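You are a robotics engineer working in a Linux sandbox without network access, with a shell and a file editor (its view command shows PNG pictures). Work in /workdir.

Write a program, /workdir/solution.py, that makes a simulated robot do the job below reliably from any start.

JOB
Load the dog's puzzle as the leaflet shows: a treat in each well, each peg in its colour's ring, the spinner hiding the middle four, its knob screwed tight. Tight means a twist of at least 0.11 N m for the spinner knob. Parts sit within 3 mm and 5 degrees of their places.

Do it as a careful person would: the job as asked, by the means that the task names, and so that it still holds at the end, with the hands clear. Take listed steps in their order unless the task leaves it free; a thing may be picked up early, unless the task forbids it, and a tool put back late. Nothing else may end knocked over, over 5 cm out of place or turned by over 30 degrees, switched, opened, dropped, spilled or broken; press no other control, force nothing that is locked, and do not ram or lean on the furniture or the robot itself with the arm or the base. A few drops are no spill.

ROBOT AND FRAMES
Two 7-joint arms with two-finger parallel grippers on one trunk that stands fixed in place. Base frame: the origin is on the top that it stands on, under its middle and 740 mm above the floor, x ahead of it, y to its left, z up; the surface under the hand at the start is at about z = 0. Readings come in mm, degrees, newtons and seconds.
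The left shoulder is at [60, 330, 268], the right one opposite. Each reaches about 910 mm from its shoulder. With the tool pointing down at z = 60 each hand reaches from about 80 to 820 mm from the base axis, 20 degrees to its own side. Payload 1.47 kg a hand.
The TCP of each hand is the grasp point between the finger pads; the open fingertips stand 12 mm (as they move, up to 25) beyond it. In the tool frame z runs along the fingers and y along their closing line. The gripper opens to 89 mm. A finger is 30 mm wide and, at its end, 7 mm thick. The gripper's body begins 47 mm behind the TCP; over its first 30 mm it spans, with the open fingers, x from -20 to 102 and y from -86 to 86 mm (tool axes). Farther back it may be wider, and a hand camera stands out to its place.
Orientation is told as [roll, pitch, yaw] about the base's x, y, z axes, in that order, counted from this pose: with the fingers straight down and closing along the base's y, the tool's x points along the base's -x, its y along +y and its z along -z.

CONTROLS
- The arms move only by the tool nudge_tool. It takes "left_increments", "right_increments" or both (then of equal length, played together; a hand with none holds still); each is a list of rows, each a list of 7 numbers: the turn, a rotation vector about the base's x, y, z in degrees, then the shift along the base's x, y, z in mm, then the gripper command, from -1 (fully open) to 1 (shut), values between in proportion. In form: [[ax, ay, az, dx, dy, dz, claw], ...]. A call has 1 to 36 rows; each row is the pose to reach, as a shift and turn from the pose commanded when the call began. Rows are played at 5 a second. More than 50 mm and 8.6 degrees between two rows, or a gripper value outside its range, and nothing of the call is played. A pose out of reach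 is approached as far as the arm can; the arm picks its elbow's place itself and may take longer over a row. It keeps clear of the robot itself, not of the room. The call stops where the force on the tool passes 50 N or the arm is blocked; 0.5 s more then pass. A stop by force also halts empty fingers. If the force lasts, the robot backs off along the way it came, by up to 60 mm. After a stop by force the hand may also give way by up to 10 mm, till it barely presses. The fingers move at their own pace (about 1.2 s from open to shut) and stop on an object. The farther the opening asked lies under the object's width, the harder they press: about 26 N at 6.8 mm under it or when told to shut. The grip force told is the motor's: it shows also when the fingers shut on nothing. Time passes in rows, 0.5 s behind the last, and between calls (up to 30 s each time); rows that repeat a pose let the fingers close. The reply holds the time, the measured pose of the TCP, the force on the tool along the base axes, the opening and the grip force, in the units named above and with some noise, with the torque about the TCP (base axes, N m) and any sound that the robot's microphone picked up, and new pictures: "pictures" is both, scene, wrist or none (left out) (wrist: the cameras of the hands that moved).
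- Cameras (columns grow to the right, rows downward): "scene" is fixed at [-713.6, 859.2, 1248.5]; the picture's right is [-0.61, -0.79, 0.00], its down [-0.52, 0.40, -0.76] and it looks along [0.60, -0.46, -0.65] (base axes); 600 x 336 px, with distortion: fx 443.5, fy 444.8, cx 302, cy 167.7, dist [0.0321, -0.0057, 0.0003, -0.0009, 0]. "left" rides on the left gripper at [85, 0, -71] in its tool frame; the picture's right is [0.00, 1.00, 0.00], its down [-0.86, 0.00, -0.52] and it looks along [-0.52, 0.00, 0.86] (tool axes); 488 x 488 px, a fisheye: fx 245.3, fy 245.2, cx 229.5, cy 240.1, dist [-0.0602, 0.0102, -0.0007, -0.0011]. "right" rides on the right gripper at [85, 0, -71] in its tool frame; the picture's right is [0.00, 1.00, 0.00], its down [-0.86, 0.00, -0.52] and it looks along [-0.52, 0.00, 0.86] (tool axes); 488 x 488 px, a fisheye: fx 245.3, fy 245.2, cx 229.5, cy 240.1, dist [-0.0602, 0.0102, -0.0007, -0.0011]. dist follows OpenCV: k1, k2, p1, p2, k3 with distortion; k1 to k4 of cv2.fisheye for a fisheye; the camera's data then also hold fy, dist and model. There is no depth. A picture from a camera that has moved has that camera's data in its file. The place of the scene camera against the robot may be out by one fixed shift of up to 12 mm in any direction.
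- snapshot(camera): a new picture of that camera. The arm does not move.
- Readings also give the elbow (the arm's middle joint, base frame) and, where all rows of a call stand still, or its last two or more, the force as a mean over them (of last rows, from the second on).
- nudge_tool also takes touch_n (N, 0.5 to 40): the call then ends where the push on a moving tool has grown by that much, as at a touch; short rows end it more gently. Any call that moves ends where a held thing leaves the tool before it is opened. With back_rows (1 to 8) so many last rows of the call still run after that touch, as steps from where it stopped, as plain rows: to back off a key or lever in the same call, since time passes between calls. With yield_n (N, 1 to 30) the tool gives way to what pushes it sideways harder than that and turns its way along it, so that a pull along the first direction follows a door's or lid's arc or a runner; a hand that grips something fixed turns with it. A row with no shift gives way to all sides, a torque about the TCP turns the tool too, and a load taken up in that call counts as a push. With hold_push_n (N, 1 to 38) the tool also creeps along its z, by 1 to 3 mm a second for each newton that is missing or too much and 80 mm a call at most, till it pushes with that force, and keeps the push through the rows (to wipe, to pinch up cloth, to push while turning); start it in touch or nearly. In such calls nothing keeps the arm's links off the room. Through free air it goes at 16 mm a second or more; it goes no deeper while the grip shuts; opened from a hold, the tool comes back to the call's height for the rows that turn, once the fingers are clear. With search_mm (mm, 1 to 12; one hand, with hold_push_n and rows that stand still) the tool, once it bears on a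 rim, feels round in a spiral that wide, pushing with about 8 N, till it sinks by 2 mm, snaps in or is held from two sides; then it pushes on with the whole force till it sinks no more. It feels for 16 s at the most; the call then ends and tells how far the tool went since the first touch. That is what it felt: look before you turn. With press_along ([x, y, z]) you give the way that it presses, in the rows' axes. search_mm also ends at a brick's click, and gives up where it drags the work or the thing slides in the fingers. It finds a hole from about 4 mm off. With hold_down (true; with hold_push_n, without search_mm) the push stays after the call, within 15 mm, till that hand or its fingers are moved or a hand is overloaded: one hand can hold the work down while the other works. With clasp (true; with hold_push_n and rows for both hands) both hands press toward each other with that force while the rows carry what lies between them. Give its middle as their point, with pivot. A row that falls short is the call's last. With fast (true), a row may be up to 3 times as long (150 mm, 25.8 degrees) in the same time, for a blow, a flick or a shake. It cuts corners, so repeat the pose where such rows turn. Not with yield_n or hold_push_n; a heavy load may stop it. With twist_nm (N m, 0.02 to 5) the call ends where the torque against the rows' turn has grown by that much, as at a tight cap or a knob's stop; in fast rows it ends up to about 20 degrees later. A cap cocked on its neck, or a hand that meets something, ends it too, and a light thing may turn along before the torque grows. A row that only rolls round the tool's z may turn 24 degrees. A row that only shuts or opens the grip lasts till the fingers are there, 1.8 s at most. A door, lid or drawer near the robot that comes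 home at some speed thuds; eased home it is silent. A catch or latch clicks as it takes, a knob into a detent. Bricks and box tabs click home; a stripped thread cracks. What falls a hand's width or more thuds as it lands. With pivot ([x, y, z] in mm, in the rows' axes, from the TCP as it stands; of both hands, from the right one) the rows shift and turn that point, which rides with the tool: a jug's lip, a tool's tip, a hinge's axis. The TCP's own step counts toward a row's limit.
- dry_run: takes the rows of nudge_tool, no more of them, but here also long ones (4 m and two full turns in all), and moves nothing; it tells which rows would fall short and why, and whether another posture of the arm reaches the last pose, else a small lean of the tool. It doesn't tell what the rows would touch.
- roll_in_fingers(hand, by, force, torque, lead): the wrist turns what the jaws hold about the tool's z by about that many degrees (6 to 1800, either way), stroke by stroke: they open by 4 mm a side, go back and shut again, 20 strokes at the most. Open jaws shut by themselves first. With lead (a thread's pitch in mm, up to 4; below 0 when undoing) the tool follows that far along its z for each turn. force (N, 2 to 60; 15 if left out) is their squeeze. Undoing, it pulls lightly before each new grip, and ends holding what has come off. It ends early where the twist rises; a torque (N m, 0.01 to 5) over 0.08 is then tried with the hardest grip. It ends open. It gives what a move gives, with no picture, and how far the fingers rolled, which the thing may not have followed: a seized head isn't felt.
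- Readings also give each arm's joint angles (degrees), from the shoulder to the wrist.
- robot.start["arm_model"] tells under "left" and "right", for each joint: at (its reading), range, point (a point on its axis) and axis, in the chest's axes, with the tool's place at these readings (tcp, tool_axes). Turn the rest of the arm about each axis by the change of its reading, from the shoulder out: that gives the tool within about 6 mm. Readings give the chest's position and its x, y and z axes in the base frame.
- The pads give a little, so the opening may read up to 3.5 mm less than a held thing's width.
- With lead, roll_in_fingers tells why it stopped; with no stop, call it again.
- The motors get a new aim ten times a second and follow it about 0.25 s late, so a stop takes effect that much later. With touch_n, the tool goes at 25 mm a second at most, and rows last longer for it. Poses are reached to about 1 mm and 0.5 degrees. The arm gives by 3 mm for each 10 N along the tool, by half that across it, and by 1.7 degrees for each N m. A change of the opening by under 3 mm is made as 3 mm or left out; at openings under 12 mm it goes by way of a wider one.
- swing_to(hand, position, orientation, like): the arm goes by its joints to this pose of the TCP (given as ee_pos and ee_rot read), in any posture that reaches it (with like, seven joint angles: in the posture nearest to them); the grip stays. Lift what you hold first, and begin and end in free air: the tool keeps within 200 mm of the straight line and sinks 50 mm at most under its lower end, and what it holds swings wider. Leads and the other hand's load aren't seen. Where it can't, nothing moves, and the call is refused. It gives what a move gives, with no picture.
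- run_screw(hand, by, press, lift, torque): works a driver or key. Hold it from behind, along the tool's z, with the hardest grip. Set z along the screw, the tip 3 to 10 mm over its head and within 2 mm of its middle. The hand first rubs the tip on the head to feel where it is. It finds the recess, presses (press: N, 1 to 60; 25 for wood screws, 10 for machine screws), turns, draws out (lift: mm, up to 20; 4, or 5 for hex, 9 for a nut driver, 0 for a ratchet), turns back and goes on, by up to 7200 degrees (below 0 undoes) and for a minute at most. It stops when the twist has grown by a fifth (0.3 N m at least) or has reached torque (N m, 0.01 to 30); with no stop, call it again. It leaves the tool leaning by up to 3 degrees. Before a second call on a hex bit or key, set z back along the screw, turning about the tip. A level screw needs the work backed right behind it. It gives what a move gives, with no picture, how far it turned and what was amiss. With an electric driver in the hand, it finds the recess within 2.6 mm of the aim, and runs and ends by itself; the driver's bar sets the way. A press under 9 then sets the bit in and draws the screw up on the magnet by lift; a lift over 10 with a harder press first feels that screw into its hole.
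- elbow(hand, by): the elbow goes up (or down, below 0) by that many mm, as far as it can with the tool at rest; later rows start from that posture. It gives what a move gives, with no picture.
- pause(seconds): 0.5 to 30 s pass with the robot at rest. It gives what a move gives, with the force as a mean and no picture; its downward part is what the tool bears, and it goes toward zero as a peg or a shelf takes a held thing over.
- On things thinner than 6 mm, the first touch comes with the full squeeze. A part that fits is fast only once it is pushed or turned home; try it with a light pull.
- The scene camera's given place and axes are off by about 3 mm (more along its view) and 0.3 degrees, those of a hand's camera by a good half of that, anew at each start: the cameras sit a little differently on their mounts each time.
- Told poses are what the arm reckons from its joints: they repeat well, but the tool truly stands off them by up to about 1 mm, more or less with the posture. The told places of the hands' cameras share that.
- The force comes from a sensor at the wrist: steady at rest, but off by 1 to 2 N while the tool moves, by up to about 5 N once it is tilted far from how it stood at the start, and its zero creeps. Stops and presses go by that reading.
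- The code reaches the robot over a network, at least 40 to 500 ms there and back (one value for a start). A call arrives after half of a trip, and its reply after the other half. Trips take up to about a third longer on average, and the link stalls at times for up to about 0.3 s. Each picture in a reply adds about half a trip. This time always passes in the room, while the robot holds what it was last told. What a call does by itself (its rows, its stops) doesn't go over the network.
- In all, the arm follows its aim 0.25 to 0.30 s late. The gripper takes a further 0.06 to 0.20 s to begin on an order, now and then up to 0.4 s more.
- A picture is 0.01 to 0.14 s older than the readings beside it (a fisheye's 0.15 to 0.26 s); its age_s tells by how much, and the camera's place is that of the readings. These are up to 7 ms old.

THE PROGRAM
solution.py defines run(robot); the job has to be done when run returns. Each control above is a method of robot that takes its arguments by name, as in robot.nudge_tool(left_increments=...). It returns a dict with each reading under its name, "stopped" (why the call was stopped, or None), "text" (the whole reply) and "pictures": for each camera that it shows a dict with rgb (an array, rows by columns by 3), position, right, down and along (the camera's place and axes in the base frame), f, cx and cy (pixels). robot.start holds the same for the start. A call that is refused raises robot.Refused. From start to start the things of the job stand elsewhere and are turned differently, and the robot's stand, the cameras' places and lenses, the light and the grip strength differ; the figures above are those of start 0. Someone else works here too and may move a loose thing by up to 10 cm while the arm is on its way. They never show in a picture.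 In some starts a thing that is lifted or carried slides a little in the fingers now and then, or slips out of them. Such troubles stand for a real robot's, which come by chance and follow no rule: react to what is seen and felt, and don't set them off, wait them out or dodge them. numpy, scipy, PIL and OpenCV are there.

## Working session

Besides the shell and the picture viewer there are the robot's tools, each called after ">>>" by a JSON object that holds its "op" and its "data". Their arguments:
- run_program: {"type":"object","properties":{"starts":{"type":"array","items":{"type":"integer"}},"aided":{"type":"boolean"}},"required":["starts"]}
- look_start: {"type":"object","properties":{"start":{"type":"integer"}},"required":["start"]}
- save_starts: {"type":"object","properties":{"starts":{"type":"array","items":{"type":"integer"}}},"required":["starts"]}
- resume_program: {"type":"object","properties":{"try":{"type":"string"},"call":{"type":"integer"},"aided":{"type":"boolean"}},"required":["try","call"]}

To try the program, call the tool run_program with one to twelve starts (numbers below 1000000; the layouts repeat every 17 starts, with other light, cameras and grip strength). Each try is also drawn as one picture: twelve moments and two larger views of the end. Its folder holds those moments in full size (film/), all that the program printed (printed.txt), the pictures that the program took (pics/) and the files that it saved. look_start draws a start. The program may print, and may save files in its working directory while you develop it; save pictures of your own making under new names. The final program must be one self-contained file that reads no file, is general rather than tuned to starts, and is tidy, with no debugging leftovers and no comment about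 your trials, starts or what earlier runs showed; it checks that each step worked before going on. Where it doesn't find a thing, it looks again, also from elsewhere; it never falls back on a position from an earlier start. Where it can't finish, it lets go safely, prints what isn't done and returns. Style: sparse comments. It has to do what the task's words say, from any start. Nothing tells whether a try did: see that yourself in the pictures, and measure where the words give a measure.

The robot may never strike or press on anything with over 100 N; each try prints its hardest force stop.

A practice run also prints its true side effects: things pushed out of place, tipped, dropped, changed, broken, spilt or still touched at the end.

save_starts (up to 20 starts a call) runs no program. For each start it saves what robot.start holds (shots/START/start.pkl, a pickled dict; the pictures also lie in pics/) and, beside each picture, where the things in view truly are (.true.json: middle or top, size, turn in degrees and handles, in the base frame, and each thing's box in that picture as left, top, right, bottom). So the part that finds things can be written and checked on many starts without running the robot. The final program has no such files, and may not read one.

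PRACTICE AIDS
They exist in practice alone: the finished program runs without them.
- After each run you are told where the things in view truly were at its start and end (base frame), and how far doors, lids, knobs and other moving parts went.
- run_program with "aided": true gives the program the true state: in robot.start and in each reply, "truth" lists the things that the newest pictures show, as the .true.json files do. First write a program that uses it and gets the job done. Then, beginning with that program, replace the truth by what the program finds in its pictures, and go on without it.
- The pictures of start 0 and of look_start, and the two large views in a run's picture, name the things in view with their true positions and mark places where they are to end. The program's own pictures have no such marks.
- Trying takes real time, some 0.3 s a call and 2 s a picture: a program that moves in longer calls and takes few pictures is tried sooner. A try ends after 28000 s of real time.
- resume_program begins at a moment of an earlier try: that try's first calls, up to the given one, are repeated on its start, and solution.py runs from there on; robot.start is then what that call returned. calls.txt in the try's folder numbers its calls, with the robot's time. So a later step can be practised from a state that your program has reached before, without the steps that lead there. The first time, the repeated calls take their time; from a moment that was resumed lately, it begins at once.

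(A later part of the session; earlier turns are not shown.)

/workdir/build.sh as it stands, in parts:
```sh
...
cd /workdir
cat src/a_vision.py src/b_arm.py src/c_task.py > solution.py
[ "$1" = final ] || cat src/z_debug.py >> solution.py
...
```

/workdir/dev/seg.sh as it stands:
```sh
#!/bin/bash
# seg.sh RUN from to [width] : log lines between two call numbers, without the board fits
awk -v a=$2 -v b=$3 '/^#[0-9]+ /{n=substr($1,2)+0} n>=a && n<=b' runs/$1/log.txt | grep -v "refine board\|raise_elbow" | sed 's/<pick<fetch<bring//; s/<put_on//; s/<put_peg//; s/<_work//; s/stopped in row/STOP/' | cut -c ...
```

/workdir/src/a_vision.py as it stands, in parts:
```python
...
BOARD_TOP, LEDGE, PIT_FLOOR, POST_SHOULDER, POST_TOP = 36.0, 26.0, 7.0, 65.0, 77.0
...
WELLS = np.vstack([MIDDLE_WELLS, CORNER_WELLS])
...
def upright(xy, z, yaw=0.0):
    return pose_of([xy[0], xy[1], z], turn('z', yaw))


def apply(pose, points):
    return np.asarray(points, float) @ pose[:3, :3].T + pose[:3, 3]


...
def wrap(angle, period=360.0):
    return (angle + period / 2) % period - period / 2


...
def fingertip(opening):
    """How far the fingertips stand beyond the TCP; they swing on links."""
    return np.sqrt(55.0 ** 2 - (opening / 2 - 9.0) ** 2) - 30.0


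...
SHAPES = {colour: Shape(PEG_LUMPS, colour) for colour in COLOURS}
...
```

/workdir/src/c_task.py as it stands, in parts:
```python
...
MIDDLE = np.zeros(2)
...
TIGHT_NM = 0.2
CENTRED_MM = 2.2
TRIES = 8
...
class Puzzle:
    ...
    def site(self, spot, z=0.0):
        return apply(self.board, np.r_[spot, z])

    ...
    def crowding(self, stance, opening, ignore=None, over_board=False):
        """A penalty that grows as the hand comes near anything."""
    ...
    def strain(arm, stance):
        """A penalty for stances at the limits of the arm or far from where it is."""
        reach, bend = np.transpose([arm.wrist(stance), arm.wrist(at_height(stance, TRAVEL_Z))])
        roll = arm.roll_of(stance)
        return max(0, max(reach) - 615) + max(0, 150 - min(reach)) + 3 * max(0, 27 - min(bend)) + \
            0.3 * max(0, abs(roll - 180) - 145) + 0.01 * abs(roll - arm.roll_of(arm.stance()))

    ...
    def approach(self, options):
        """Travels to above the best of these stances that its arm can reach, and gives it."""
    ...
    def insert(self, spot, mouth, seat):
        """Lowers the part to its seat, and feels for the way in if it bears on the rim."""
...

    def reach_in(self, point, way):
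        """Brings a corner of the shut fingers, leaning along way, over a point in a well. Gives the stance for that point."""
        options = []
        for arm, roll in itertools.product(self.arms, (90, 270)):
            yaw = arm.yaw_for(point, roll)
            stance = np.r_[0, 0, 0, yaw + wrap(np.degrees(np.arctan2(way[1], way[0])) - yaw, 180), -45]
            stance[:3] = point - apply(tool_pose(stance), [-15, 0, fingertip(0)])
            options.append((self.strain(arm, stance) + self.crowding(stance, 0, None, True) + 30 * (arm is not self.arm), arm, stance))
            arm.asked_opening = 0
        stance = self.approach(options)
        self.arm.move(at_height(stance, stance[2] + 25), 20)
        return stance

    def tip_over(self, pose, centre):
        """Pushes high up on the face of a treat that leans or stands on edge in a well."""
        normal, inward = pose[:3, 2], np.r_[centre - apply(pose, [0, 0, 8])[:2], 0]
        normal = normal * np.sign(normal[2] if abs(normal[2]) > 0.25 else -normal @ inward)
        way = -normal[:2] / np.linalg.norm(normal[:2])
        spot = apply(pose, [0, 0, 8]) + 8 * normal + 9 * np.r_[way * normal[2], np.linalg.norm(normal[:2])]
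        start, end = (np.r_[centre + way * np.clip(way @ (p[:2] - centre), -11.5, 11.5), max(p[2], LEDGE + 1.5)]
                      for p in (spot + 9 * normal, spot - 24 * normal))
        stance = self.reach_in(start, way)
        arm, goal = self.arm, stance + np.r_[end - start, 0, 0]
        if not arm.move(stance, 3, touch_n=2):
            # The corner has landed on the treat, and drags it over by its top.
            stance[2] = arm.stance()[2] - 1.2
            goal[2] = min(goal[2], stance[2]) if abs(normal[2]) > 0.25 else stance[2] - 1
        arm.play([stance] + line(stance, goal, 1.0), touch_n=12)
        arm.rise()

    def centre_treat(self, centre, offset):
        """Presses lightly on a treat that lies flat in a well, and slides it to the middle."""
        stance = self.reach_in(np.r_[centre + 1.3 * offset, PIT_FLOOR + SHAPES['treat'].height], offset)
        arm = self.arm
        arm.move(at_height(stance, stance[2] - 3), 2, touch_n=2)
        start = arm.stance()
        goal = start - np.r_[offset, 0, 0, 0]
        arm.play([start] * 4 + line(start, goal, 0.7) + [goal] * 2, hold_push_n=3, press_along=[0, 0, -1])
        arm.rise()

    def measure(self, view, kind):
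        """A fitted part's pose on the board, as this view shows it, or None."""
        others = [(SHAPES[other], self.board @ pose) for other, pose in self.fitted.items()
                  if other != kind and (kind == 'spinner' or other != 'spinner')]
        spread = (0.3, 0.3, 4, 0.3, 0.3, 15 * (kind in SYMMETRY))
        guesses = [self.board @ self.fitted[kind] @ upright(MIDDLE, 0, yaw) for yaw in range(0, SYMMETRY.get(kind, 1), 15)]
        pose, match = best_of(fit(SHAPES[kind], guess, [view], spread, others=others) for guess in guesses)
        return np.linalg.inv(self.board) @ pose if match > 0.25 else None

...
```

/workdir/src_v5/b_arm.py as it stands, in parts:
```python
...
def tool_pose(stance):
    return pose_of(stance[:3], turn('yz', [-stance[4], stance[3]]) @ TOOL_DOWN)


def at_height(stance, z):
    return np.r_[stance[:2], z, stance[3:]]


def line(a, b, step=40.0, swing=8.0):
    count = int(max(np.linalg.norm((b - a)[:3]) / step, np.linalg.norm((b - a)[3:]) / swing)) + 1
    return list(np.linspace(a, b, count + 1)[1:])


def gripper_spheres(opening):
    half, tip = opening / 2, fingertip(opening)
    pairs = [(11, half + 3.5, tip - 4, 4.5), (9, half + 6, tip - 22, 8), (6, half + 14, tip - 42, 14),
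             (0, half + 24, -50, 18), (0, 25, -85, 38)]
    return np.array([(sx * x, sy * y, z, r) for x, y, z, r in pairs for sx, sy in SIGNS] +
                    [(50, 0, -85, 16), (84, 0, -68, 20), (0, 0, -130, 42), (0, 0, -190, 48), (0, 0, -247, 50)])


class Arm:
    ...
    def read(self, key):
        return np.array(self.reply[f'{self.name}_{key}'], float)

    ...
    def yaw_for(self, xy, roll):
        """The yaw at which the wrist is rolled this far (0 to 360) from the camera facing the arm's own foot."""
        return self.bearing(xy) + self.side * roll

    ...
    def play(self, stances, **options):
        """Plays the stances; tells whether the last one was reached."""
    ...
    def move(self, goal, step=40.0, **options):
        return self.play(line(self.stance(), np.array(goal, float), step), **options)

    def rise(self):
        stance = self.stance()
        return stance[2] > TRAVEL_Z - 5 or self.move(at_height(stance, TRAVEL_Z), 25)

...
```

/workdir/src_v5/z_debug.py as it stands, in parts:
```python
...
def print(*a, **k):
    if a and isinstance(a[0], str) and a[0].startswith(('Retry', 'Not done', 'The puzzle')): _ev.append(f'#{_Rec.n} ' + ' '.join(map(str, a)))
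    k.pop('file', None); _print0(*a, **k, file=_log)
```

View /workdir/runs/028_start53/film.png

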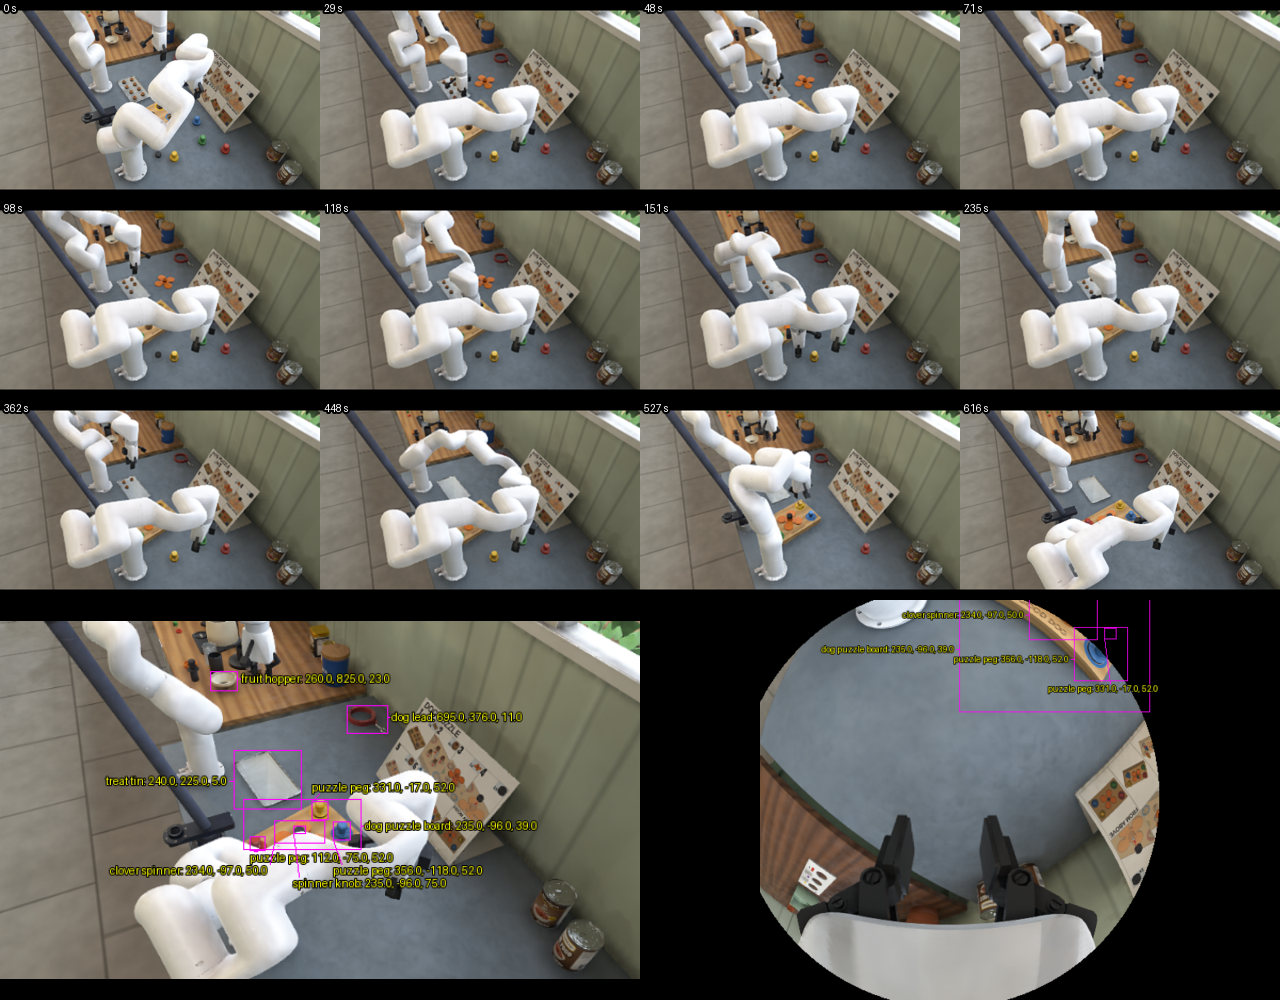

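```bash
cd /workdir && grep -h "^#218" runs/028_start54/log.txt | cut -c1-400; echo; dev/seg.sh 028_start53 300 340 150; echo; dev/seg.sh 028_start47 280 300 150
```

```text
#218 t507.7 l pick<fetch<bring<put_treat {'touch_n': 5} p[293.6, 360.3, 49.1] r[0.1, -0.2, 117.5] F[0.4, -0.4, -0.1] T-0.01 w39.7/0.0 J3=96.1  left hand out of reach, approached as far as the arm can: row 3 (row 3: the arm would meet the robot's body; short by 4.0 mm and 0.0 degrees)

#301 t535.2 r pick<fetch<bring {'touch_n': 5} p[534.4, -416.4, 51.3] r[0.0, -0.1, 29.8] F[0.5, 0.2, 1.3] T0.01 w44.7/0.1 J3=22.3 
#302 t537.0 r grip  p[534.3, -416.4, 51.5] r[0.0, -0.1, 29.8] F[0.3, 0.3, 1.6] T0.02 w29.7/28.0 J3=22.3 
   fit see_held red [ 534.71 -416.89   -0.  ] yaw 0.0 lean 0.0 d[-0.16 -0.63 -0.  ] m1.00
#304 t538.6 r move<rise  p[534.1, -415.7, 144.8] r[0.0, -0.1, 29.8] F[0.5, 0.4, 0.5] T-0.01 w29.7/28.5 J3=24.1 
#306 t541.1 r travel<approach<bring  p[381.3, -292.2, 145.0] r[-0.6, 0.3, 64.9] F[0.3, -0.3, 0.9] T0.0 w0.0/17.8 J3=29.1 STOP 10 (right hand): the hel
Retrying: it is not in the fingers
#307 t542.3 r grip<let_go<recover  p[381.6, -292.2, 145.0] r[0.0, 0.3, 64.9] F[0.2, 0.1, 1.1] T0.0 w14.1/0.0 J3=28.9 
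#308 t544.5 r travel<look_round<examine<recover  p[381.6, -292.3, 144.9] r[0.0, -0.2, 66.6] F[0.4, 0.1, 0.6] T-0.01 w88.5/0.1 J3=28.2 
#310 t549.5 r travel<look_round<examine<recover  p[381.4, -292.2, 145.0] r[0.2, 0.0, -173.3] F[0.4, 0.3, 0.7] T0.0 w88.5/0.0 J3=7.3 
#312 t554.3 r travel<look_round<examine<recover  p[380.9, -291.8, 144.8] r[0.0, -0.2, -53.2] F[0.0, -0.2, 1.1] T-0.01 w88.5/0.0 J3=-13.0 
   stray red from [ 380.63 -428.59   21.  ] mid [ 382.92 -427.23   18.75] lean 104 low -0.9 m0.99
#315 t559.7 r travel<approach<hover_over<pick<fetch  p[397.1, -408.0, 144.5] r[-0.1, -30.0, -125.4] F[0.4, 0.5, 0.5] T-0.02 w54.3/0.0 J3=1.4 
#317 t560.9 r move  p[396.1, -407.8, 90.1] r[-0.1, -30.1, -125.4] F[0.2, 0.1, 0.9] T0.0 w54.3/0.1 J3=1.0 
#318 t562.4 r move {'touch_n': 6} p[396.5, -407.7, 70.6] r[-0.1, -30.1, -125.4] F[0.1, -0.1, 1.3] T0.0 w54.3/0.1 J3=0.8 
   fit pick red [ 368.73 -447.76   25.01] yaw -74.4 lean 104.2 d[ 0.16 -0.41  0.  ] m0.95
#320 t565.7 r pick<fetch<bring {'touch_n': 5} p[396.6, -408.1, 30.4] r[-0.1, -30.1, -125.4] F[0.1, 0.1, 1.1] T0.01 w44.4/0.1 J3=0.1 
#321 t567.6 r grip  p[396.5, -408.0, 30.5] r[-0.1, -30.1, -125.4] F[0.3, 0.3, 1.4] T-0.01 w30.0/27.6 J3=0.2 
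   fit see_held red [ 367.32 -449.55   25.01] yaw -74.4 lean 104.2 d[2.28 0.17 0.  ] m0.84
#323 t569.4 r move<rise  p[396.7, -407.9, 145.0] r[0.2, -29.9, -125.4] F[1.0, -0.1, 1.3] T-0.08 w28.5/0.8 J3=1.4 
#325 t570.2 r travel<approach<set_down<fetch<bring  p[397.0, -407.8, 145.0] r[-0.1, -28.8, -124.0] F[0.3, 0.2, 1.3] T-0.03 w0.0/20.8 J3=1.2 STOP 1 (ri
Retrying: it is not in the fingers
#326 t571.4 r grip<let_go<recover  p[396.8, -407.9, 144.8] r[-0.1, -28.8, -124.0] F[0.0, -0.2, 0.9] T-0.03 w14.1/0.0 J3=1.2 
#327 t575.0 r travel<look_round<examine<recover  p[396.9, -408.2, 145.0] r[0.2, -0.2, -87.8] F[0.5, 0.2, 1.4] T0.01 w88.8/0.0 J3=-16.7 
#329 t579.9 r travel<look_round<examine<recover  p[397.4, -407.7, 145.0] r[-0.3, 0.1, 152.1] F[0.5, -0.4, 0.8] T0.0 w88.8/0.0 J3=-0.3 
#331 t584.9 r travel<look_round<examine<recover  p[397.0, -408.0, 145.8] r[0.0, -0.1, 32.0] F[0.4, -0.1, 1.0] T0.0 w88.8/0.1 J3=16.4 
   fit examine red [ 412.43 -383.03    0.  ] yaw -0.0 lean 0.0 d[-0.16 -0.11  0.  ] m0.92
#334 t586.5 r travel<approach<hover_over<pick<fetch  p[412.8, -382.7, 145.3] r[0.0, -0.1, 41.4] F[0.2, 0.0, 0.9] T-0.01 w54.9/0.0 J3=18.0 
#336 t587.7 r move  p[411.5, -382.3, 90.0] r[0.1, 0.0, 41.3] F[0.1, 0.0, 0.9] T-0.01 w54.9/0.0 J3=19.2 
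#337 t588.5 r move {'touch_n': 6} p[412.1, -382.5, 87.7] r[0.0, -0.1, 41.4] F[0.4, 0.0, 1.0] T0.01 w54.9/0.1 J3=19.2 
   fit pick red [ 412.05 -382.71    0.  ] yaw 0.0 lean 0.0 d[-0.28  0.05  0.  ] m0.89
#339 t590.9 r pick<fetch<bring {'touch_n': 5} p[412.1, -382.3, 51.4] r[0.0, -0.1, 41.3] F[0.2, -0.1, 1.0] T-0.01 w44.7/0.1 J3=19.4 
#340 t592.5 r grip  p[412.2, -382.4, 51.5] r[0.0, -0.1, 41.3] F[0.4, -0.2, 1.1] T0.0 w29.7/27.7 J3=19.4 
   fit see_held red [ 412.44 -383.19    0.  ] yaw 0.0 lean 0.0 d[-0.02 -0.75 -0.  ] m0.71

#281 t586.8 l move<rise  p[486.4, -86.2, 144.5] r[-0.2, -0.2, -94.3] F[0.4, 0.4, -0.5] T-0.01 w29.7/23.6 J3=3.5 
#283 t589.4 l travel<approach<bring  p[410.2, -31.1, 145.0] r[0.0, -0.2, -136.7] F[0.3, 0.4, 0.3] T-0.01 w0.0/17.8 J3=10.3 STOP 8 (left hand): the hel
Retrying: it is not in the fingers
#284 t591.1 l grip<let_go<recover  p[410.1, -31.4, 145.0] r[-0.1, -0.2, -136.7] F[0.6, 0.4, 0.0] T0.0 w14.0/0.0 J3=10.3 
#285 t593.1 l travel<look_round<examine<recover  p[410.3, -31.2, 144.7] r[-0.1, -0.2, -105.8] F[0.4, 0.2, 0.1] T0.0 w88.3/0.0 J3=7.5 
#287 t598.3 l travel<look_round<examine<recover  p[410.3, -31.1, 145.5] r[-0.1, 0.0, 134.2] F[0.4, 0.4, 0.0] T-0.01 w88.3/0.1 J3=19.3 
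#289 t603.4 l travel<look_round<examine<recover  p[409.9, -31.6, 144.9] r[0.1, 0.1, 14.0] F[0.6, 0.4, 0.2] T-0.01 w88.3/0.1 J3=32.7 
   stray green from [489.06 -93.22  19.  ] mid [495.23 -98.22  19.47] lean 103 low -0.2 m0.93
#291 t609.6 l travel<park<use<approach<hover_over  p[320.2, 450.4, 260.3] r[0.1, -0.1, 44.6] F[0.5, -0.1, 0.1] T0.0 w54.5/0.1 J3=-6.7 
#293 t613.7 r travel<approach<hover_over<pick<fetch  p[511.8, -111.2, 144.8] r[-0.1, 19.7, -38.0] F[-0.2, 0.4, 0.0] T-0.01 w54.1/0.0 J3=-22.1 
#295 t615.1 r move  p[512.5, -111.6, 90.5] r[0.2, 20.2, -38.0] F[-0.2, 0.3, 0.1] T-0.01 w54.1/0.0 J3=-22.8 
#296 t616.7 r move {'touch_n': 6} p[511.5, -111.0, 70.6] r[0.2, 20.1, -37.9] F[-0.6, 0.4, -0.1] T-0.02 w54.1/0.1 J3=-21.8 
   fit pick green [477.46 -83.13  25.41] yaw 158.0 lean 103.5 d[ 1.79 -0.16 -0.  ] m0.86
#298 t620.3 r pick<fetch<bring {'touch_n': 5} p[513.1, -112.3, 31.5] r[0.2, 20.1, -39.0] F[-0.4, 0.3, 0.0] T-0.01 w43.9/0.1 J3=-19.9 
#299 t622.0 r grip  p[513.0, -112.2, 31.5] r[0.2, 20.1, -39.0] F[-0.5, 0.3, 0.1] T-0.01 w29.9/23.5 J3=-19.9 
   fit see_held green [477.9  -82.93  25.41] yaw 158.0 lean 103.5 d[0.21 0.66 0.  ] m0.85
```

```bash
cd /workdir && for s in 44 48 49 50; do echo == $s; grep -n "centre_treat\|flat_treat" runs/028_start$s/log.txt | grep -v raise_elbow | cut -d: -f2- | sed 's/<put_treat//' | cut -c1-160; done | head -120
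```

```text
== 44
   fit flat_treat board [371.03   2.95   7.  ] yaw -0.0 lean 0.0 d[-1.06  0.25 -0.  ] m1.00
   fit flat_treat board [306.81   2.44   7.  ] yaw 0.0 lean 0.0 d[ 0.3  -0.27 -0.  ] m1.00
   fit flat_treat board [372.69  69.49   7.  ] yaw 0.0 lean 0.0 d[ 0.25  0.59 -0.  ] m1.00
   fit flat_treat board [308.73  68.8    7.  ] yaw -0.0 lean 0.0 d[ 2.29  0.02 -0.  ] m1.00
#124 t221.4 l travel<approach<reach_in<centre_treat  p[316.3, 68.3, 144.8] r[-0.1, 44.9, 0.6] F[-0.3, 0.5, 0.0] T0.04 w0.0/18.2 J3=-36.4 
#125 t223.0 l move<reach_in<centre_treat  p[316.2, 69.5, 75.5] r[0.1, 45.1, 0.5] F[0.0, 0.2, 0.1] T0.02 w0.0/18.4 J3=-34.8 
#126 t226.3 l move<centre_treat {'touch_n': 2} p[316.9, 69.2, 56.1] r[-0.3, 44.9, 0.4] F[0.4, 0.5, 0.3] T0.04 w0.0/18.6 J3=-33.4 stopped in row 12 (left hand): 
#127 t229.1 l centre_treat {'hold_push_n': 3, 'press_along': [0, 0, -1]} p[316.7, 68.8, 56.3] r[0.1, 44.9, 1.1] F[4.7, 1.1, 2.0] T0.18 w0.0/18.9 J3=-33.4 
#128 t230.8 l move<rise<centre_treat  p[313.6, 68.6, 144.2] r[0.4, 45.0, 0.9] F[-0.1, 0.0, -0.2] T-0.01 w0.0/17.9 J3=-34.2 
   fit flat_treat board [309.39  68.23   7.  ] yaw -0.0 lean 0.0 d[ 2.84 -0.43  0.  ] m1.00
#133 t237.1 l travel<approach<reach_in<centre_treat  p[317.0, 66.9, 144.9] r[0.0, 45.0, -8.8] F[-0.3, 0.1, 0.1] T0.0 w0.0/18.8 J3=-37.5 
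#134 t238.8 l move<reach_in<centre_treat  p[316.1, 67.4, 75.0] r[0.0, 45.2, -8.9] F[-0.1, 0.0, -0.1] T0.0 w0.0/18.3 J3=-35.2 
#135 t241.4 l move<centre_treat {'touch_n': 2} p[316.9, 67.6, 61.7] r[0.0, 45.0, -8.8] F[-0.3, 0.6, 0.2] T0.03 w0.0/18.3 J3=-34.3 stopped in row 9 (left hand): 
#136 t244.5 l centre_treat {'hold_push_n': 3, 'press_along': [0, 0, -1]} p[314.6, 68.2, 60.9] r[-0.2, 44.9, -8.8] F[1.1, 1.5, 2.3] T0.09 w0.0/18.7 J3=-34.2 
#137 t246.1 l move<rise<centre_treat  p[313.8, 67.5, 144.5] r[0.0, 45.0, -8.7] F[0.0, 0.3, -0.1] T0.02 w0.0/18.5 J3=-34.9 
   fit flat_treat board [309.28  68.16   7.  ] yaw -0.0 lean 0.0 d[ 2.86 -0.44  0.  ] m1.00
#142 t252.5 l travel<approach<reach_in<centre_treat  p[316.0, 66.4, 144.4] r[0.1, 44.9, -8.8] F[-0.1, 0.1, -0.1] T0.01 w0.0/19.3 J3=-39.3 
#143 t254.1 l move<reach_in<centre_treat  p[316.2, 66.9, 75.3] r[0.2, 45.1, -8.7] F[-0.2, 0.3, -0.1] T0.03 w0.0/18.5 J3=-36.9 
#144 t256.7 l move<centre_treat {'touch_n': 2} p[316.3, 66.8, 62.0] r[0.1, 44.9, -8.8] F[-0.5, 0.0, 0.2] T-0.01 w0.0/18.6 J3=-34.2 stopped in row 9 (left hand):
#145 t259.7 l centre_treat {'hold_push_n': 3, 'press_along': [0, 0, -1]} p[315.2, 67.4, 61.2] r[-0.1, 44.8, -8.7] F[1.3, 2.3, 2.8] T0.1 w0.0/18.8 J3=-34.2 
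#146 t261.5 l move<rise<centre_treat  p[313.6, 67.7, 144.3] r[0.1, 44.9, -8.7] F[-0.7, -0.1, -0.3] T-0.01 w0.0/18.7 J3=-37.2 
   fit flat_treat board [309.36  68.56   7.  ] yaw -0.0 lean 0.0 d[ 2.85 -0.41  0.  ] m1.00
#151 t267.8 l travel<approach<reach_in<centre_treat  p[316.8, 66.6, 144.7] r[0.0, 45.0, -8.2] F[-0.1, 0.0, 0.1] T-0.01 w0.0/18.8 J3=-39.5 
#152 t269.5 l move<reach_in<centre_treat  p[316.3, 67.7, 75.6] r[0.0, 45.1, -8.1] F[-0.1, 0.1, 0.1] T0.0 w0.0/19.0 J3=-37.2 
#153 t272.1 l move<centre_treat {'touch_n': 2} p[317.0, 67.4, 61.5] r[0.0, 45.0, -8.2] F[-0.2, 0.2, 0.5] T0.02 w0.0/18.8 J3=-34.6 stopped in row 9 (left hand): 
#154 t275.1 l centre_treat {'hold_push_n': 3, 'press_along': [0, 0, -1]} p[314.6, 67.8, 60.9] r[-0.2, 44.8, -8.3] F[-1.0, 1.4, 3.2] T0.02 w0.0/18.8 J3=-34.5 
#155 t276.8 l move<rise<centre_treat  p[313.9, 68.0, 143.9] r[0.0, 44.9, -8.2] F[0.2, 0.2, 0.0] T0.0 w0.0/18.6 J3=-37.7 
   fit flat_treat board [309.4   68.35   7.  ] yaw -0.0 lean 0.0 d[ 2.94 -0.38  0.  ] m1.00
   fit flat_treat board [391.51 -76.51   7.  ] yaw 0.0 lean 0.0 d[ 0.51  0.61 -0.  ] m1.00
   fit flat_treat board [287.88 -76.9    7.  ] yaw 0.0 lean 0.0 d[ 0.18  0.2  -0.  ] m1.00
   fit flat_treat board [391.15 149.29   7.  ] yaw -0.0 lean 0.0 d[-0.05  0.58 -0.  ] m1.00
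   fit flat_treat board [287.8  147.57   7.  ] yaw 0.0 lean 0.0 d[ 0.59 -1.22 -0.  ] m1.00
== 48
   fit flat_treat board [338.86 -13.87   7.  ] yaw 0.0 lean 0.0 d[ 4.04 -0.61 -0.  ] m1.00
#61 t131.2 r travel<approach<reach_in<centre_treat  p[347.4, -15.4, 145.3] r[0.0, 45.0, -8.4] F[0.3, -0.3, -0.4] T-0.03 w0.0/20.6 J3=35.3 
#62 t132.8 r move<reach_in<centre_treat  p[346.5, -15.3, 76.2] r[0.0, 45.1, -8.4] F[0.1, -0.2, -0.1] T-0.02 w0.0/20.7 J3=33.4 
#63 t136.6 r move<centre_treat {'touch_n': 2} p[346.9, -14.6, 51.8] r[0.0, 45.0, -8.4] F[0.2, -0.1, 0.5] T0.0 w0.0/21.5 J3=32.6 stopped in row 15 (right hand): 
#64 t139.8 r centre_treat {'hold_push_n': 3, 'press_along': [0, 0, -1]} p[343.9, -14.2, 51.7] r[0.1, 44.8, -8.4] F[1.7, -0.5, 4.0] T-0.05 w0.0/22.3 J3=32.8 
#65 t141.4 r move<rise<centre_treat  p[342.7, -14.4, 143.3] r[0.0, 44.9, -8.4] F[0.2, -0.6, 0.0] T-0.05 w0.0/20.5 J3=36.5 
   fit flat_treat board [334.41 -14.59   7.  ] yaw 0.0 lean 0.0 d[-0.28 -0.2  -0.  ] m1.00
   fit flat_treat board [272.29   5.84   7.  ] yaw 0.0 lean 0.0 d[ 0.21 -0.33 -0.  ] m1.00
   fit flat_treat board [355.7   49.17   7.  ] yaw 0.0 lean 0.0 d[ 0.79 -0.03 -0.  ] m1.00
   fit flat_treat board [292.72  67.82   7.  ] yaw 0.0 lean 0.0 d[ 1.22 -1.1  -0.  ] m1.00
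   fit flat_treat board [404.88 -55.99   7.  ] yaw -0.0 lean 0.0 d[-0.86 -0.12 -0.  ] m1.00
   fit flat_treat board [437.4   43.33   7.  ] yaw 0.0 lean 0.0 d[ 0.88 -0.35 -0.  ] m1.00
   fit flat_treat board [189.22  11.12   7.  ] yaw 0.0 lean 0.0 d[-0.08 -0.9  -0.  ] m1.00
   fit flat_treat board [218.95 110.01   7.  ] yaw 0.0 lean 0.0 d[-1.88 -1.45 -0.  ] m1.00
#287 t634.9 l travel<approach<reach_in<centre_treat  p[223.7, 113.6, 145.3] r[0.0, 44.7, 37.7] F[-0.3, 0.0, 0.3] T-0.02 w0.0/18.0 J3=-34.6 
#288 t636.5 l move<reach_in<centre_treat  p[224.5, 113.4, 75.4] r[0.1, 44.7, 37.6] F[-0.2, 0.0, 0.7] T-0.02 w0.0/18.4 J3=-36.9 
#289 t640.1 l move<centre_treat {'touch_n': 2} p[223.9, 113.6, 51.4] r[-0.5, 44.9, 37.3] F[0.1, -0.1, 1.4] T-0.05 w0.0/18.0 J3=-36.2 stopped in row 14 (left han
#290 t642.9 l centre_treat {'hold_push_n': 3, 'press_along': [0, 0, -1]} p[225.5, 114.7, 51.5] r[0.4, 45.2, 37.9] F[-1.3, -0.8, 3.7] T-0.03 w0.0/21.6 J3=-36.3 
#291 t644.5 l move<rise<centre_treat  p[225.7, 115.3, 144.1] r[-0.4, 44.9, 37.4] F[-0.1, -0.1, 0.0] T-0.05 w0.0/18.3 J3=-33.8 
   fit flat_treat board [220.79 110.52   7.  ] yaw 0.0 lean 0.0 d[ 0.15 -0.21 -0.  ] m1.00
== 49
   fit flat_treat board [410.31  17.57   7.  ] yaw 0.0 lean 0.0 d[-0.66 -0.51 -0.  ] m1.00
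   fit flat_treat board [346.65  33.75   7.  ] yaw 0.0 lean 0.0 d[ 0.04 -0.13 -0.  ] m1.00
   fit flat_treat board [427.57  82.82   7.  ] yaw 0.0 lean 0.0 d[ 0.93  0.64 -0.  ] m1.00
   fit flat_treat board [362.25  98.58   7.  ] yaw 0.0 lean 0.0 d[ 0.2   0.59 -0.  ] m1.00
   fit flat_treat board [486.   -18.89   7.  ] yaw 0.0 lean 0.0 d[ 2.01 -0.2   0.  ] m1.00
   fit flat_treat board [511.58  82.81   7.  ] yaw -0.0 lean 0.0 d[2.25 0.55 0.  ] m1.00
#216 t459.4 l travel<approach<reach_in<centre_treat  p[506.2, 81.2, 144.8] r[-0.2, 45.1, -166.4] F[0.0, 0.8, 1.1] T-0.07 w0.0/22.9 J3=15.7 
#217 t461.0 l move<reach_in<centre_treat  p[506.0, 80.5, 76.0] r[-0.3, 45.1, -166.4] F[0.1, 0.9, 1.1] T-0.08 w0.0/23.1 J3=14.7 
#218 t464.2 l move<centre_treat {'touch_n': 2} p[506.1, 80.6, 55.7] r[-0.3, 44.9, -166.4] F[0.0, 0.8, 1.1] T-0.06 w0.0/22.4 J3=14.3 stopped in row 13 (left hand
#219 t467.0 l centre_treat {'hold_push_n': 3, 'press_along': [0, 0, -1]} p[505.9, 81.5, 55.1] r[0.4, 44.8, -165.5] F[4.4, 1.0, 2.4] T0.0 w0.0/22.3 J3=14.3 
#220 t468.6 l move<rise<centre_treat  p[503.4, 80.7, 143.7] r[-0.3, 45.1, -166.2] F[0.2, 0.5, 1.0] T-0.06 w0.0/22.8 J3=16.0 
   fit flat_treat board [509.7  82.4   7. ] yaw 0.0 lean 0.0 d[ 1.    0.26 -0.  ] m1.00
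   fit flat_treat board [264.9  33.5   7. ] yaw 0.0 lean 0.0 d[ 0.88 -0.77 -0.  ] m1.00
   fit flat_treat board [291.56 135.64   7.  ] yaw -0.0 lean 0.0 d[ 2.51  0.48 -0.  ] m1.00
#265 t529.2 l travel<approach<reach_in<centre_treat  p[299.2, 137.2, 145.4] r[-0.2, 44.9, 10.8] F[0.6, -0.9, 0.2] T-0.11 w0.0/19.0 J3=-22.7 
#266 t530.7 l move<reach_in<centre_treat  p[298.6, 136.8, 75.7] r[-0.1, 45.0, 10.8] F[0.6, -0.6, 0.0] T-0.08 w0.0/19.0 J3=-20.7 
#267 t534.3 l move<centre_treat {'touch_n': 2} p[298.9, 136.8, 51.5] r[0.6, 45.0, 11.3] F[0.8, -0.6, 0.6] T-0.08 w0.0/18.4 J3=-19.6 stopped in row 14 (left hand
#268 t537.0 l centre_treat {'hold_push_n': 3, 'press_along': [0, 0, -1]} p[296.9, 136.5, 51.6] r[-0.2, 44.9, 10.8] F[1.7, -0.2, 3.2] T-0.1 w0.0/22.2 J3=-19.5 
#269 t538.6 l move<rise<centre_treat  p[296.1, 136.4, 144.0] r[-0.2, 44.7, 10.8] F[0.9, -0.7, 0.0] T-0.09 w0.0/18.7 J3=-19.8 
   fit flat_treat board [290.36 135.02   7.  ] yaw 0.0 lean 0.0 d[ 1.42 -0.27 -0.  ] m1.00
== 50
   fit flat_treat board [309.13   7.17   7.  ] yaw 0.0 lean 0.0 d[ 0.49  3.52 -0.  ] m1.00
#35 t58.2 l travel<approach<reach_in<centre_treat  p[310.1, 14.9, 144.9] r[0.1, 44.8, 82.3] F[0.2, -0.2, 0.2] T-0.03 w0.0/22.2 J3=-23.8 
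#36 t59.8 l move<reach_in<centre_treat  p[310.6, 14.2, 76.2] r[0.1, 44.8, 82.2] F[0.2, 0.0, 0.4] T-0.03 w0.0/22.0 J3=-25.1 
#37 t63.1 l move<centre_treat {'touch_n': 2} p[310.3, 15.1, 55.0] r[0.2, 44.7, 82.3] F[0.5, -0.1, 0.2] T-0.06 w0.0/22.6 J3=-24.7 stopped in row 13 (left hand): 
#38 t66.2 l centre_treat {'hold_push_n': 3, 'press_along': [0, 0, -1]} p[310.6, 15.5, 54.4] r[0.1, 44.9, 81.9] F[2.2, 6.9, 2.9] T-0.3 w0.0/22.3 J3=-24.7 
#39 t67.8 l move<rise<centre_treat  p[309.3, 11.0, 144.6] r[-0.3, 44.8, 81.9] F[0.5, -0.4, 0.0] T-0.07 w0.0/22.2 J3=-21.7 
   fit flat_treat board [308.5   7.3   7. ] yaw 0.0 lean 0.0 d[0.19 4.16 0.  ] m1.00
#44 t79.0 l travel<approach<reach_in<centre_treat  p[308.4, 1.4, 145.8] r[0.3, 44.8, -92.8] F[0.8, 0.0, -0.1] T0.09 w0.0/22.4 J3=13.4 
#45 t79.9 l travel<approach<reach_in<centre_treat  p[308.3, 2.8, 145.5] r[0.1, 44.9, -92.9] F[0.4, 0.2, 0.3] T0.06 w0.0/22.7 J3=13.4 
#46 t81.5 l move<reach_in<centre_treat  p[308.5, 2.0, 75.8] r[-0.5, 45.1, -92.9] F[0.4, 0.0, 0.2] T0.05 w0.0/22.6 J3=12.3 
#47 t85.0 l move<centre_treat {'touch_n': 2} p[308.4, 1.9, 51.8] r[-0.5, 45.1, -92.9] F[0.5, 0.3, 1.1] T0.07 w0.0/22.1 J3=11.8 stopped in row 14 (left hand): th
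#48 t88.2 l centre_treat {'hold_push_n': 3, 'press_along': [0, 0, -1]} p[308.2, -1.9, 51.7] r[0.2, 45.0, -92.4] F[0.7, 1.2, 3.5] T0.09 w0.0/22.5 J3=11.8 
#49 t89.8 l move<rise<centre_treat  p[307.5, -1.7, 144.4] r[0.2, 44.8, -92.5] F[0.7, 0.1, 0.2] T0.08 w0.0/22.6 J3=12.2 
   fit flat_treat board [308.38   2.5    7.  ] yaw 0.0 lean 0.0 d[-0.17 -0.46 -0.  ] m1.00
   fit flat_treat board [244.1   12.87   7.  ] yaw 0.0 lean 0.0 d[ 0.62  0.35 -0.  ] m1.00
   fit flat_treat board [317.06  69.4    7.  ] yaw -0.0 lean 0.0 d[-0.36  0.82 -0.  ] m1.00
   fit flat_treat board [253.35  78.11   7.  ] yaw 0.0 lean 0.0 d[ 0.89  0.2  -0.  ] m1.00
   fit flat_treat board [317.31 -80.58   7.  ] yaw -0.0 lean 0.0 d[ 1.67 -1.7  -0.  ] m1.00
#219 t503.6 r travel<approach<reach_in<centre_treat  p[322.9, -85.6, 145.2] r[-0.3, 44.8, -45.8] F[0.7, 0.3, -0.3] T0.04 w0.0/22.0 J3=-42.0 
#220 t505.4 r move<reach_in<centre_treat  p[321.8, -85.9, 75.5] r[0.1, 45.1, -45.5] F[1.0, 0.1, -0.6] T0.08 w0.0/22.2 J3=-42.8 
#221 t508.9 r move<centre_treat {'touch_n': 2} p[323.5, -85.6, 51.7] r[0.2, 45.1, -45.5] F[1.0, 0.1, 0.7] T0.05 w0.0/21.8 J3=-40.6 stopped in row 14 (right hand
#222 t511.6 r centre_treat {'hold_push_n': 3, 'press_along': [0, 0, -1]} p[322.3, -84.5, 51.6] r[-0.3, 44.8, -45.9] F[1.5, -0.7, 3.0] T0.04 w0.0/22.4 J3=-40.5 
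#223 t513.2 r move<rise<centre_treat  p[320.4, -84.7, 143.4] r[0.2, 45.0, -45.5] F[0.7, 0.2, -0.5] T0.03 w0.0/22.5 J3=-42.5 
   fit flat_treat board [314.34 -81.15   7.  ] yaw 0.0 lean 0.0 d[ 0.47 -0.49 -0.  ] m1.00
   fit flat_treat board [210.8  -61.16   7.  ] yaw -0.0 lean 0.0 d[-1.55  2.87 -0.  ] m1.00
#254 t563.0 r travel<approach<reach_in<centre_treat  p[214.0, -65.8, 145.1] r[-0.1, 44.9, -61.7] F[0.9, 0.0, 0.0] T0.05 w0.0/20.1 J3=-41.3 
#255 t564.5 r move<reach_in<centre_treat  p[214.1, -66.0, 76.3] r[-0.3, 45.0, -61.6] F[0.8, 0.1, -0.5] T0.06 w0.0/20.0 J3=-61.9 
#256 t568.3 r move<centre_treat {'touch_n': 2} p[212.8, -65.9, 51.5] r[-0.3, 44.9, -61.6] F[0.7, -0.6, 1.4] T0.04 w0.0/22.4 J3=-75.8 stopped in row 15 (right ha
#257 t571.2 r centre_treat {'hold_push_n': 3, 'press_along': [0, 0, -1]} p[214.2, -68.1, 51.4] r[0.3, 45.1, -61.1] F[0.0, 1.2, 3.1] T0.04 w0.0/22.7 J3=-76.0 
#258 t572.8 r move<rise<centre_treat  p[214.8, -68.9, 144.2] r[-0.1, 45.0, -61.6] F[0.8, 0.0, -0.7] T0.05 w0.0/20.1 J3=-41.2 
   fit flat_treat board [212.16 -66.23   7.  ] yaw 0.0 lean 0.0 d[ 1.35 -0.37 -0.  ] m1.00
   fit flat_treat board [348.61 147.03   7.  ] yaw -0.0 lean 0.0 d[ 0.91  1.97 -0.  ] m1.00
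   fit flat_treat board [244.28 162.21   7.  ] yaw -0.0 lean 0.0 d[-0.04  2.12 -0.  ] m1.00
```

```bash
cd /workdir && cat > dev/t50.py <<'E'
import pickle, sys, numpy as np
np.set_printoptions(precision=2, suppress=True, linewidth=200)
from scipy.spatial.transform import Rotation as R
for run, calls in (('028_start44',(127,136,145,154)),('028_start49',(219,268)),('028_start50',(38,48,222)),('028_start48',(64,290))):
    L = pickle.load(open(f'runs/{run}/log.pkl','rb'))
    for c in calls:
        n,k,r = L[c]; h = 'left' if 'left_increments' in k else 'right'
        r0 = L[c-2][2]
        F = np.array(r[h+'_force'])-r0[h+'_force']; T = np.array(r[h+'_ft_torque'])-r0[h+'_ft_torque']
        rot = R.from_euler('xyz', r[h+'_ee_rot'], degrees=True).as_matrix() @ np.diag([-1,1,-1])
        p = np.cross(F, T)/ (F@F)*1000
        print(run, c, 'tcp', r[h+'_ee_pos'], 'F', F, 'T', T, 'nearest pt (tool)', rot.T@p, 'dir(tool)', rot.T@F/np.linalg.norm(F))
        print('    ', L[c-1][2]['stopped'])
E
python3 dev/t50.py; sed -n 300,562p src/a_vision.py | grep -n "def " ; grep -n "PIT\|pit" src/a_vision.py | head -20
```

```text
028_start44 127 tcp [316.7, 68.8, 56.3] F [4.7 0.9 1.9] T [-0.09  0.06  0.16] nearest pt (tool) [  9.34 -34.81 -10.09] dir(tool) [-0.39  0.16 -0.91]
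     stopped in row 12 (left hand): the force on the tool changed by as much as was asked; the commanded pose now lies on the row's line, as far along as the tool got
028_start44 136 tcp [314.6, 68.2, 60.9] F [1.2 1.5 2.4] T [-0.13 -0.03  0.09] nearest pt (tool) [ -8.27 -40.68 -31.86] dir(tool) [ 0.33  0.54 -0.77]
     stopped in row 9 (left hand): the force on the tool changed by as much as was asked; the commanded pose now lies on the row's line, as far along as the tool got
028_start44 145 tcp [315.2, 67.4, 61.2] F [1.5 2.  2.9] T [-0.11 -0.04  0.07] nearest pt (tool) [ -7.66 -25.99 -22.94] dir(tool) [ 0.31  0.57 -0.76]
     stopped in row 9 (left hand): the force on the tool changed by as much as was asked; the commanded pose now lies on the row's line, as far along as the tool got
028_start44 154 tcp [314.6, 67.8, 60.9] F [-0.9  1.3  3.1] T [-0.13 -0.1   0.02] nearest pt (tool) [ -7.67 -27.59 -37.66] dir(tool) [ 0.85  0.33 -0.41]
     stopped in row 9 (left hand): the force on the tool changed by as much as was asked; the commanded pose now lies on the row's line, as far along as the tool got
028_start49 219 tcp [505.9, 81.5, 55.1] F [4.3 0.1 1.3] T [-0.01  0.26  0.08] nearest pt (tool) [ 24.68  13.4  -53.5 ] dir(tool) [0.87 0.21 0.45]
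     stopped in row 13 (left hand): the force on the tool changed by as much as was asked; the commanded pose now lies on the row's line, as far along as the tool got
028_start49 268 tcp [296.9, 136.5, 51.6] F [1.1 0.4 3.2] T [ 0.03  0.   -0.02] nearest pt (tool) [-1.6  10.11 -0.17] dir(tool) [ 0.42  0.05 -0.9 ]
     stopped in row 14 (left hand): the force on the tool changed by as much as was asked; the commanded pose now lies on the row's line, as far along as the tool got
028_start50 38 tcp [310.6, 15.5, 54.4] F [2.  6.9 2.5] T [-0.03  0.14 -0.27] nearest pt (tool) [ 4.12 39.01 -7.71] dir(tool) [-0.43 -0.13 -0.89]
     stopped in row 13 (left hand): the force on the tool changed by as much as was asked; the commanded pose now lies on the row's line, as far along as the tool got
028_start50 48 tcp [308.2, -1.9, 51.7] F [0.3 1.2 3.3] T [0.05 0.02 0.04] nearest pt (tool) [ 5.59 -2.   11.73] dir(tool) [ 0.91  0.07 -0.42]
     stopped in row 14 (left hand): the force on the tool changed by as much as was asked; the commanded pose now lies on the row's line, as far along as the tool got
028_start50 222 tcp [322.3, -84.5, 51.6] F [ 0.5 -0.8  3.6] T [-0.03 -0.08 -0.04] nearest pt (tool) [-17.9   12.11 -11.33] dir(tool) [ 0.51 -0.06 -0.86]
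     stopped in row 14 (right hand): the force on the tool changed by as much as was asked; the commanded pose now lies on the row's line, as far along as the tool got
028_start48 64 tcp [343.9, -14.2, 51.7] F [ 1.6 -0.3  4.1] T [ 0.05 -0.01 -0.03] nearest pt (tool) [-0.49 13.24 -0.39] dir(tool) [ 0.39 -0.01 -0.92]
     stopped in row 15 (right hand): the force on the tool changed by as much as was asked; the commanded pose now lies on the row's line, as far along as the tool got
028_start48 290 tcp [225.5, 114.7, 51.5] F [-1.1 -0.8  3. ] T [-0.06  0.06 -0.01] nearest pt (tool) [ 8.98 -4.32 23.92] dir(tool) [ 0.94  0.02 -0.35]
     stopped in row 14 (left hand): the force on the tool changed by as much as was asked; the commanded pose now lies on the row's line, as far along as the tool got
6:def moved(pose, step, frame=np.eye(3), pivot=(0, 0, 0)):
13:def fit(shape, pose, views, spread, reaches=(8, 5, 3, 2), others=(), frame=np.eye(3), pivot=(0, 0, 0), focus=None):
23:        def misses(x):
31:def best_of(fits):
35:def spot_board(view, middle_open, others=()):
63:def ring_shares(view, board):
69:def calibrate(views, board, middle_open):
74:    def poses(x):
86:def on_board(board, xy, margin=0.0):
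90:def in_workspace(xy):
94:def spot_treats(view, board):
118:def flat_treat(view, well):
127:def on_table(view, shape, pose):
132:def spot_part(view, kind):
141:        def seen(pose):
144:        def overlap(pose):
156:def spot_rounds(view, kind, floor):
164:        def at(level, radius):
180:def spot_knob(view):
190:def stray_points(kind, views, board):
212:def fit_stray(kind, point, views, others):
225:def can_rest(kind, pose, board):
237:def find_stray(kind, views, board, others, columns):
250:def find_in_well(views, well, others):
10:BOARD_TOP, LEDGE, PIT_FLOOR, POST_SHOULDER, POST_TOP = 36.0, 26.0, 7.0, 65.0, 77.0
398:        if any(apart(view.on_level(centre, PIT_FLOOR + 16), well) < 10 for well in wells):
420:    pose, match = fit(shape, upright(well, PIT_FLOOR), [view], (4, 4, 0, 0, 0, 0))
552:    flat, flat_match = fit(shape, upright(well, PIT_FLOOR), views, (4, 4, 0, 0, 0, 0), others=others)
553:    guesses = [pose_of(np.r_[well, PIT_FLOOR + 13.5] + turn('yz', [lean, azimuth]) @ [0, 0, shift - 8], turn('yz', [lean, azimuth]))
557:        return upright(flat[:2, 3], PIT_FLOOR)
```

```bash
cd /workdir && cp -r src src_v6 && python3 - <<'E'
p='src/c_task.py'
s=open(p).read()
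old=s[s.index("    def reach_in(self"):s.index("    def tip_over(")]
new='''    def reach_in(self, point, way=None):
        """Brings a corner of the shut fingers over a point in a well, leaning along way or any way. Gives the stance for that point."""
        options = []
        for arm, roll in itertools.product(self.arms, range(40, 321, 20) if way is None else (90, 270)):
            stance = np.r_[0, 0, 0, arm.yaw_for(point, roll), -45]
            if way is not None:
                stance[3] += wrap(np.degrees(np.arctan2(way[1], way[0])) - stance[3], 180)
            stance[:3] = point - apply(tool_pose(stance), [-15, 0, fingertip(0)])
            options.append((self.strain(arm, stance) + 3 * self.crowding(stance, 0, None, True) + 30 * (arm is not self.arm), arm, stance))
            arm.asked_opening = 0
        stance = self.approach(options)
        self.arm.move(at_height(stance, stance[2] + 25), 20)
        return stance

'''
s=s.replace(old,new)
old=s[s.index("    def centre_treat(self"):s.index("    def measure(")]
new='''    def centre_treat(self, centre, offset):
        """Presses lightly on a treat that lies flat in a well, and slides it to the middle."""
        stance = self.reach_in(np.r_[centre + offset, PIT_FLOOR + SHAPES['treat'].height])
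        arm = self.arm
        arm.move(at_height(stance, stance[2] - 3), 2, touch_n=2)
        start = arm.stance()
        goal = start - np.r_[offset, 0, 0, 0]
        if start[2] < stance[2] + 2.5:
            arm.play([start] * 4 + line(start, goal, 0.7) + [goal] * 2, hold_push_n=3, press_along=[0, 0, -1])
        else:
            self.failures.append((arm, stance))
        arm.rise()

'''
s=s.replace(old,new).replace("CENTRED_MM = 2.2","CENTRED_MM = 2.0")
open(p,'w').write(s)
p='src/b_arm.py'
s=open(p).read()
s=s.replace("[(50, 0, -85, 16), (84, 0, -68, 20),","[(-38, 0, -100, 17), (50, 0, -85, 16), (84, 0, -68, 20),")
open(p,'w').write(s)
E
./build.sh
cat > dev/t51.py <<'E'
# which centring stances would be chosen, over the layouts
import pickle, sys, glob, json, numpy as np, itertools
sys.path.insert(0,'.')
src=''.join(open(f'src/{n}.py').read() for n in ('a_vision','b_arm','c_task'))
exec(src)
np.set_printoptions(precision=1, suppress=True, linewidth=200)
class Rb:
    def __init__(s, st): s.start=st
seen=set()
for d in sorted(glob.glob('shots/*')):
    n=int(d.split('/')[1])
    if n%17 in seen: continue
    st=pickle.load(open(d+'/start.pkl','rb'))
    T=[t for f in glob.glob(d+'/pics/*.true.json') for t in json.load(open(f))]
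    B=[t for t in T if isinstance(t,dict) and 'board' in str(t.get('name',t.get('what','')))]
    if not B: print(n, 'no', T[:1]); continue
    seen.add(n%17)
    b=B[0]; P=Puzzle(Rb(st)); P.board=upright(b['middle'][:2],0,b.get('turn',b.get('turned',b.get('turn_deg'))))
    out=[]
    for i,w in enumerate(WELLS):
        if i==4: P.fitted={'spinner':upright(MIDDLE,BOARD_TOP),'knob':upright(MIDDLE,POST_SHOULDER)}
        point=P.site(w,23); opts=[]
        for arm,roll in itertools.product(P.arms, range(40,321,20)):
            s=np.r_[0,0,0,arm.yaw_for(point,roll),-45]; s[:3]=point-apply(tool_pose(s),[-15,0,fingertip(0)])
            a,c=P.strain(arm,s),P.crowding(s,0,None,True)
            opts.append((a+3*c+30*(arm is not P.arm),arm.name[0],roll,round(a),round(c)))
        o=min(opts); out.append(f'{o[1]}{o[2]} s{o[3]} c{o[4]}')
    print(n%17, ' | '.join(out))
E
python3 dev/t51.py 2>&1 | cut -c1-200 | head -30
```

```text
0 no ['time_s']
1 no ['time_s']
10 no ['time_s']
100 no ['time_s']
101 no ['time_s']
102 no ['time_s']
103 no ['time_s']
104 no ['time_s']
105 no ['time_s']
106 no ['time_s']
107 no ['time_s']
108 no ['time_s']
109 no ['time_s']
11 no ['time_s']
110 no ['time_s']
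111 no ['time_s']
112 no ['time_s']
113 no ['time_s']
114 no ['time_s']
115 no ['time_s']
116 no ['time_s']
117 no ['time_s']
118 no ['time_s']
119 no ['time_s']
12 no ['time_s']
120 no ['time_s']
121 no ['time_s']
122 no ['time_s']
123 no ['time_s']
124 no ['time_s']
```

```bash
cd /workdir && python3 -c "
import json,glob
d=json.load(open(sorted(glob.glob('shots/100/pics/*.true.json'))[0]))
print(d.keys()); 
for k,v in d.items():
    print(k, str(v)[:500])
"
```

```text
dict_keys(['time_s', 'things'])
time_s 0.0
things [{'name': 'dog puzzle board', 'centre': [386.0, 58.0, 39.0], 'size': [310.0, 190.0, 77.0], 'yaw': -14.0, 'tilt': 0, 'foot_top_z': [0.0, 77.0], 'box': [38, 45, 193, 266]}, {'name': 'dog treat', 'centre': [267.0, 443.0, 12.0], 'size': [26.0, 26.0, 16.0], 'yaw': -110.0, 'tilt': 0, 'foot_top_z': [4.0, 20.0], 'box': [347, 87, 370, 109]}, {'name': 'dog treat', 'centre': [245.0, 392.0, 12.0], 'size': [26.0, 26.0, 16.0], 'yaw': -110.0, 'tilt': 0, 'foot_top_z': [4.0, 20.0], 'box': [319, 68, 343, 89]}, {'
```

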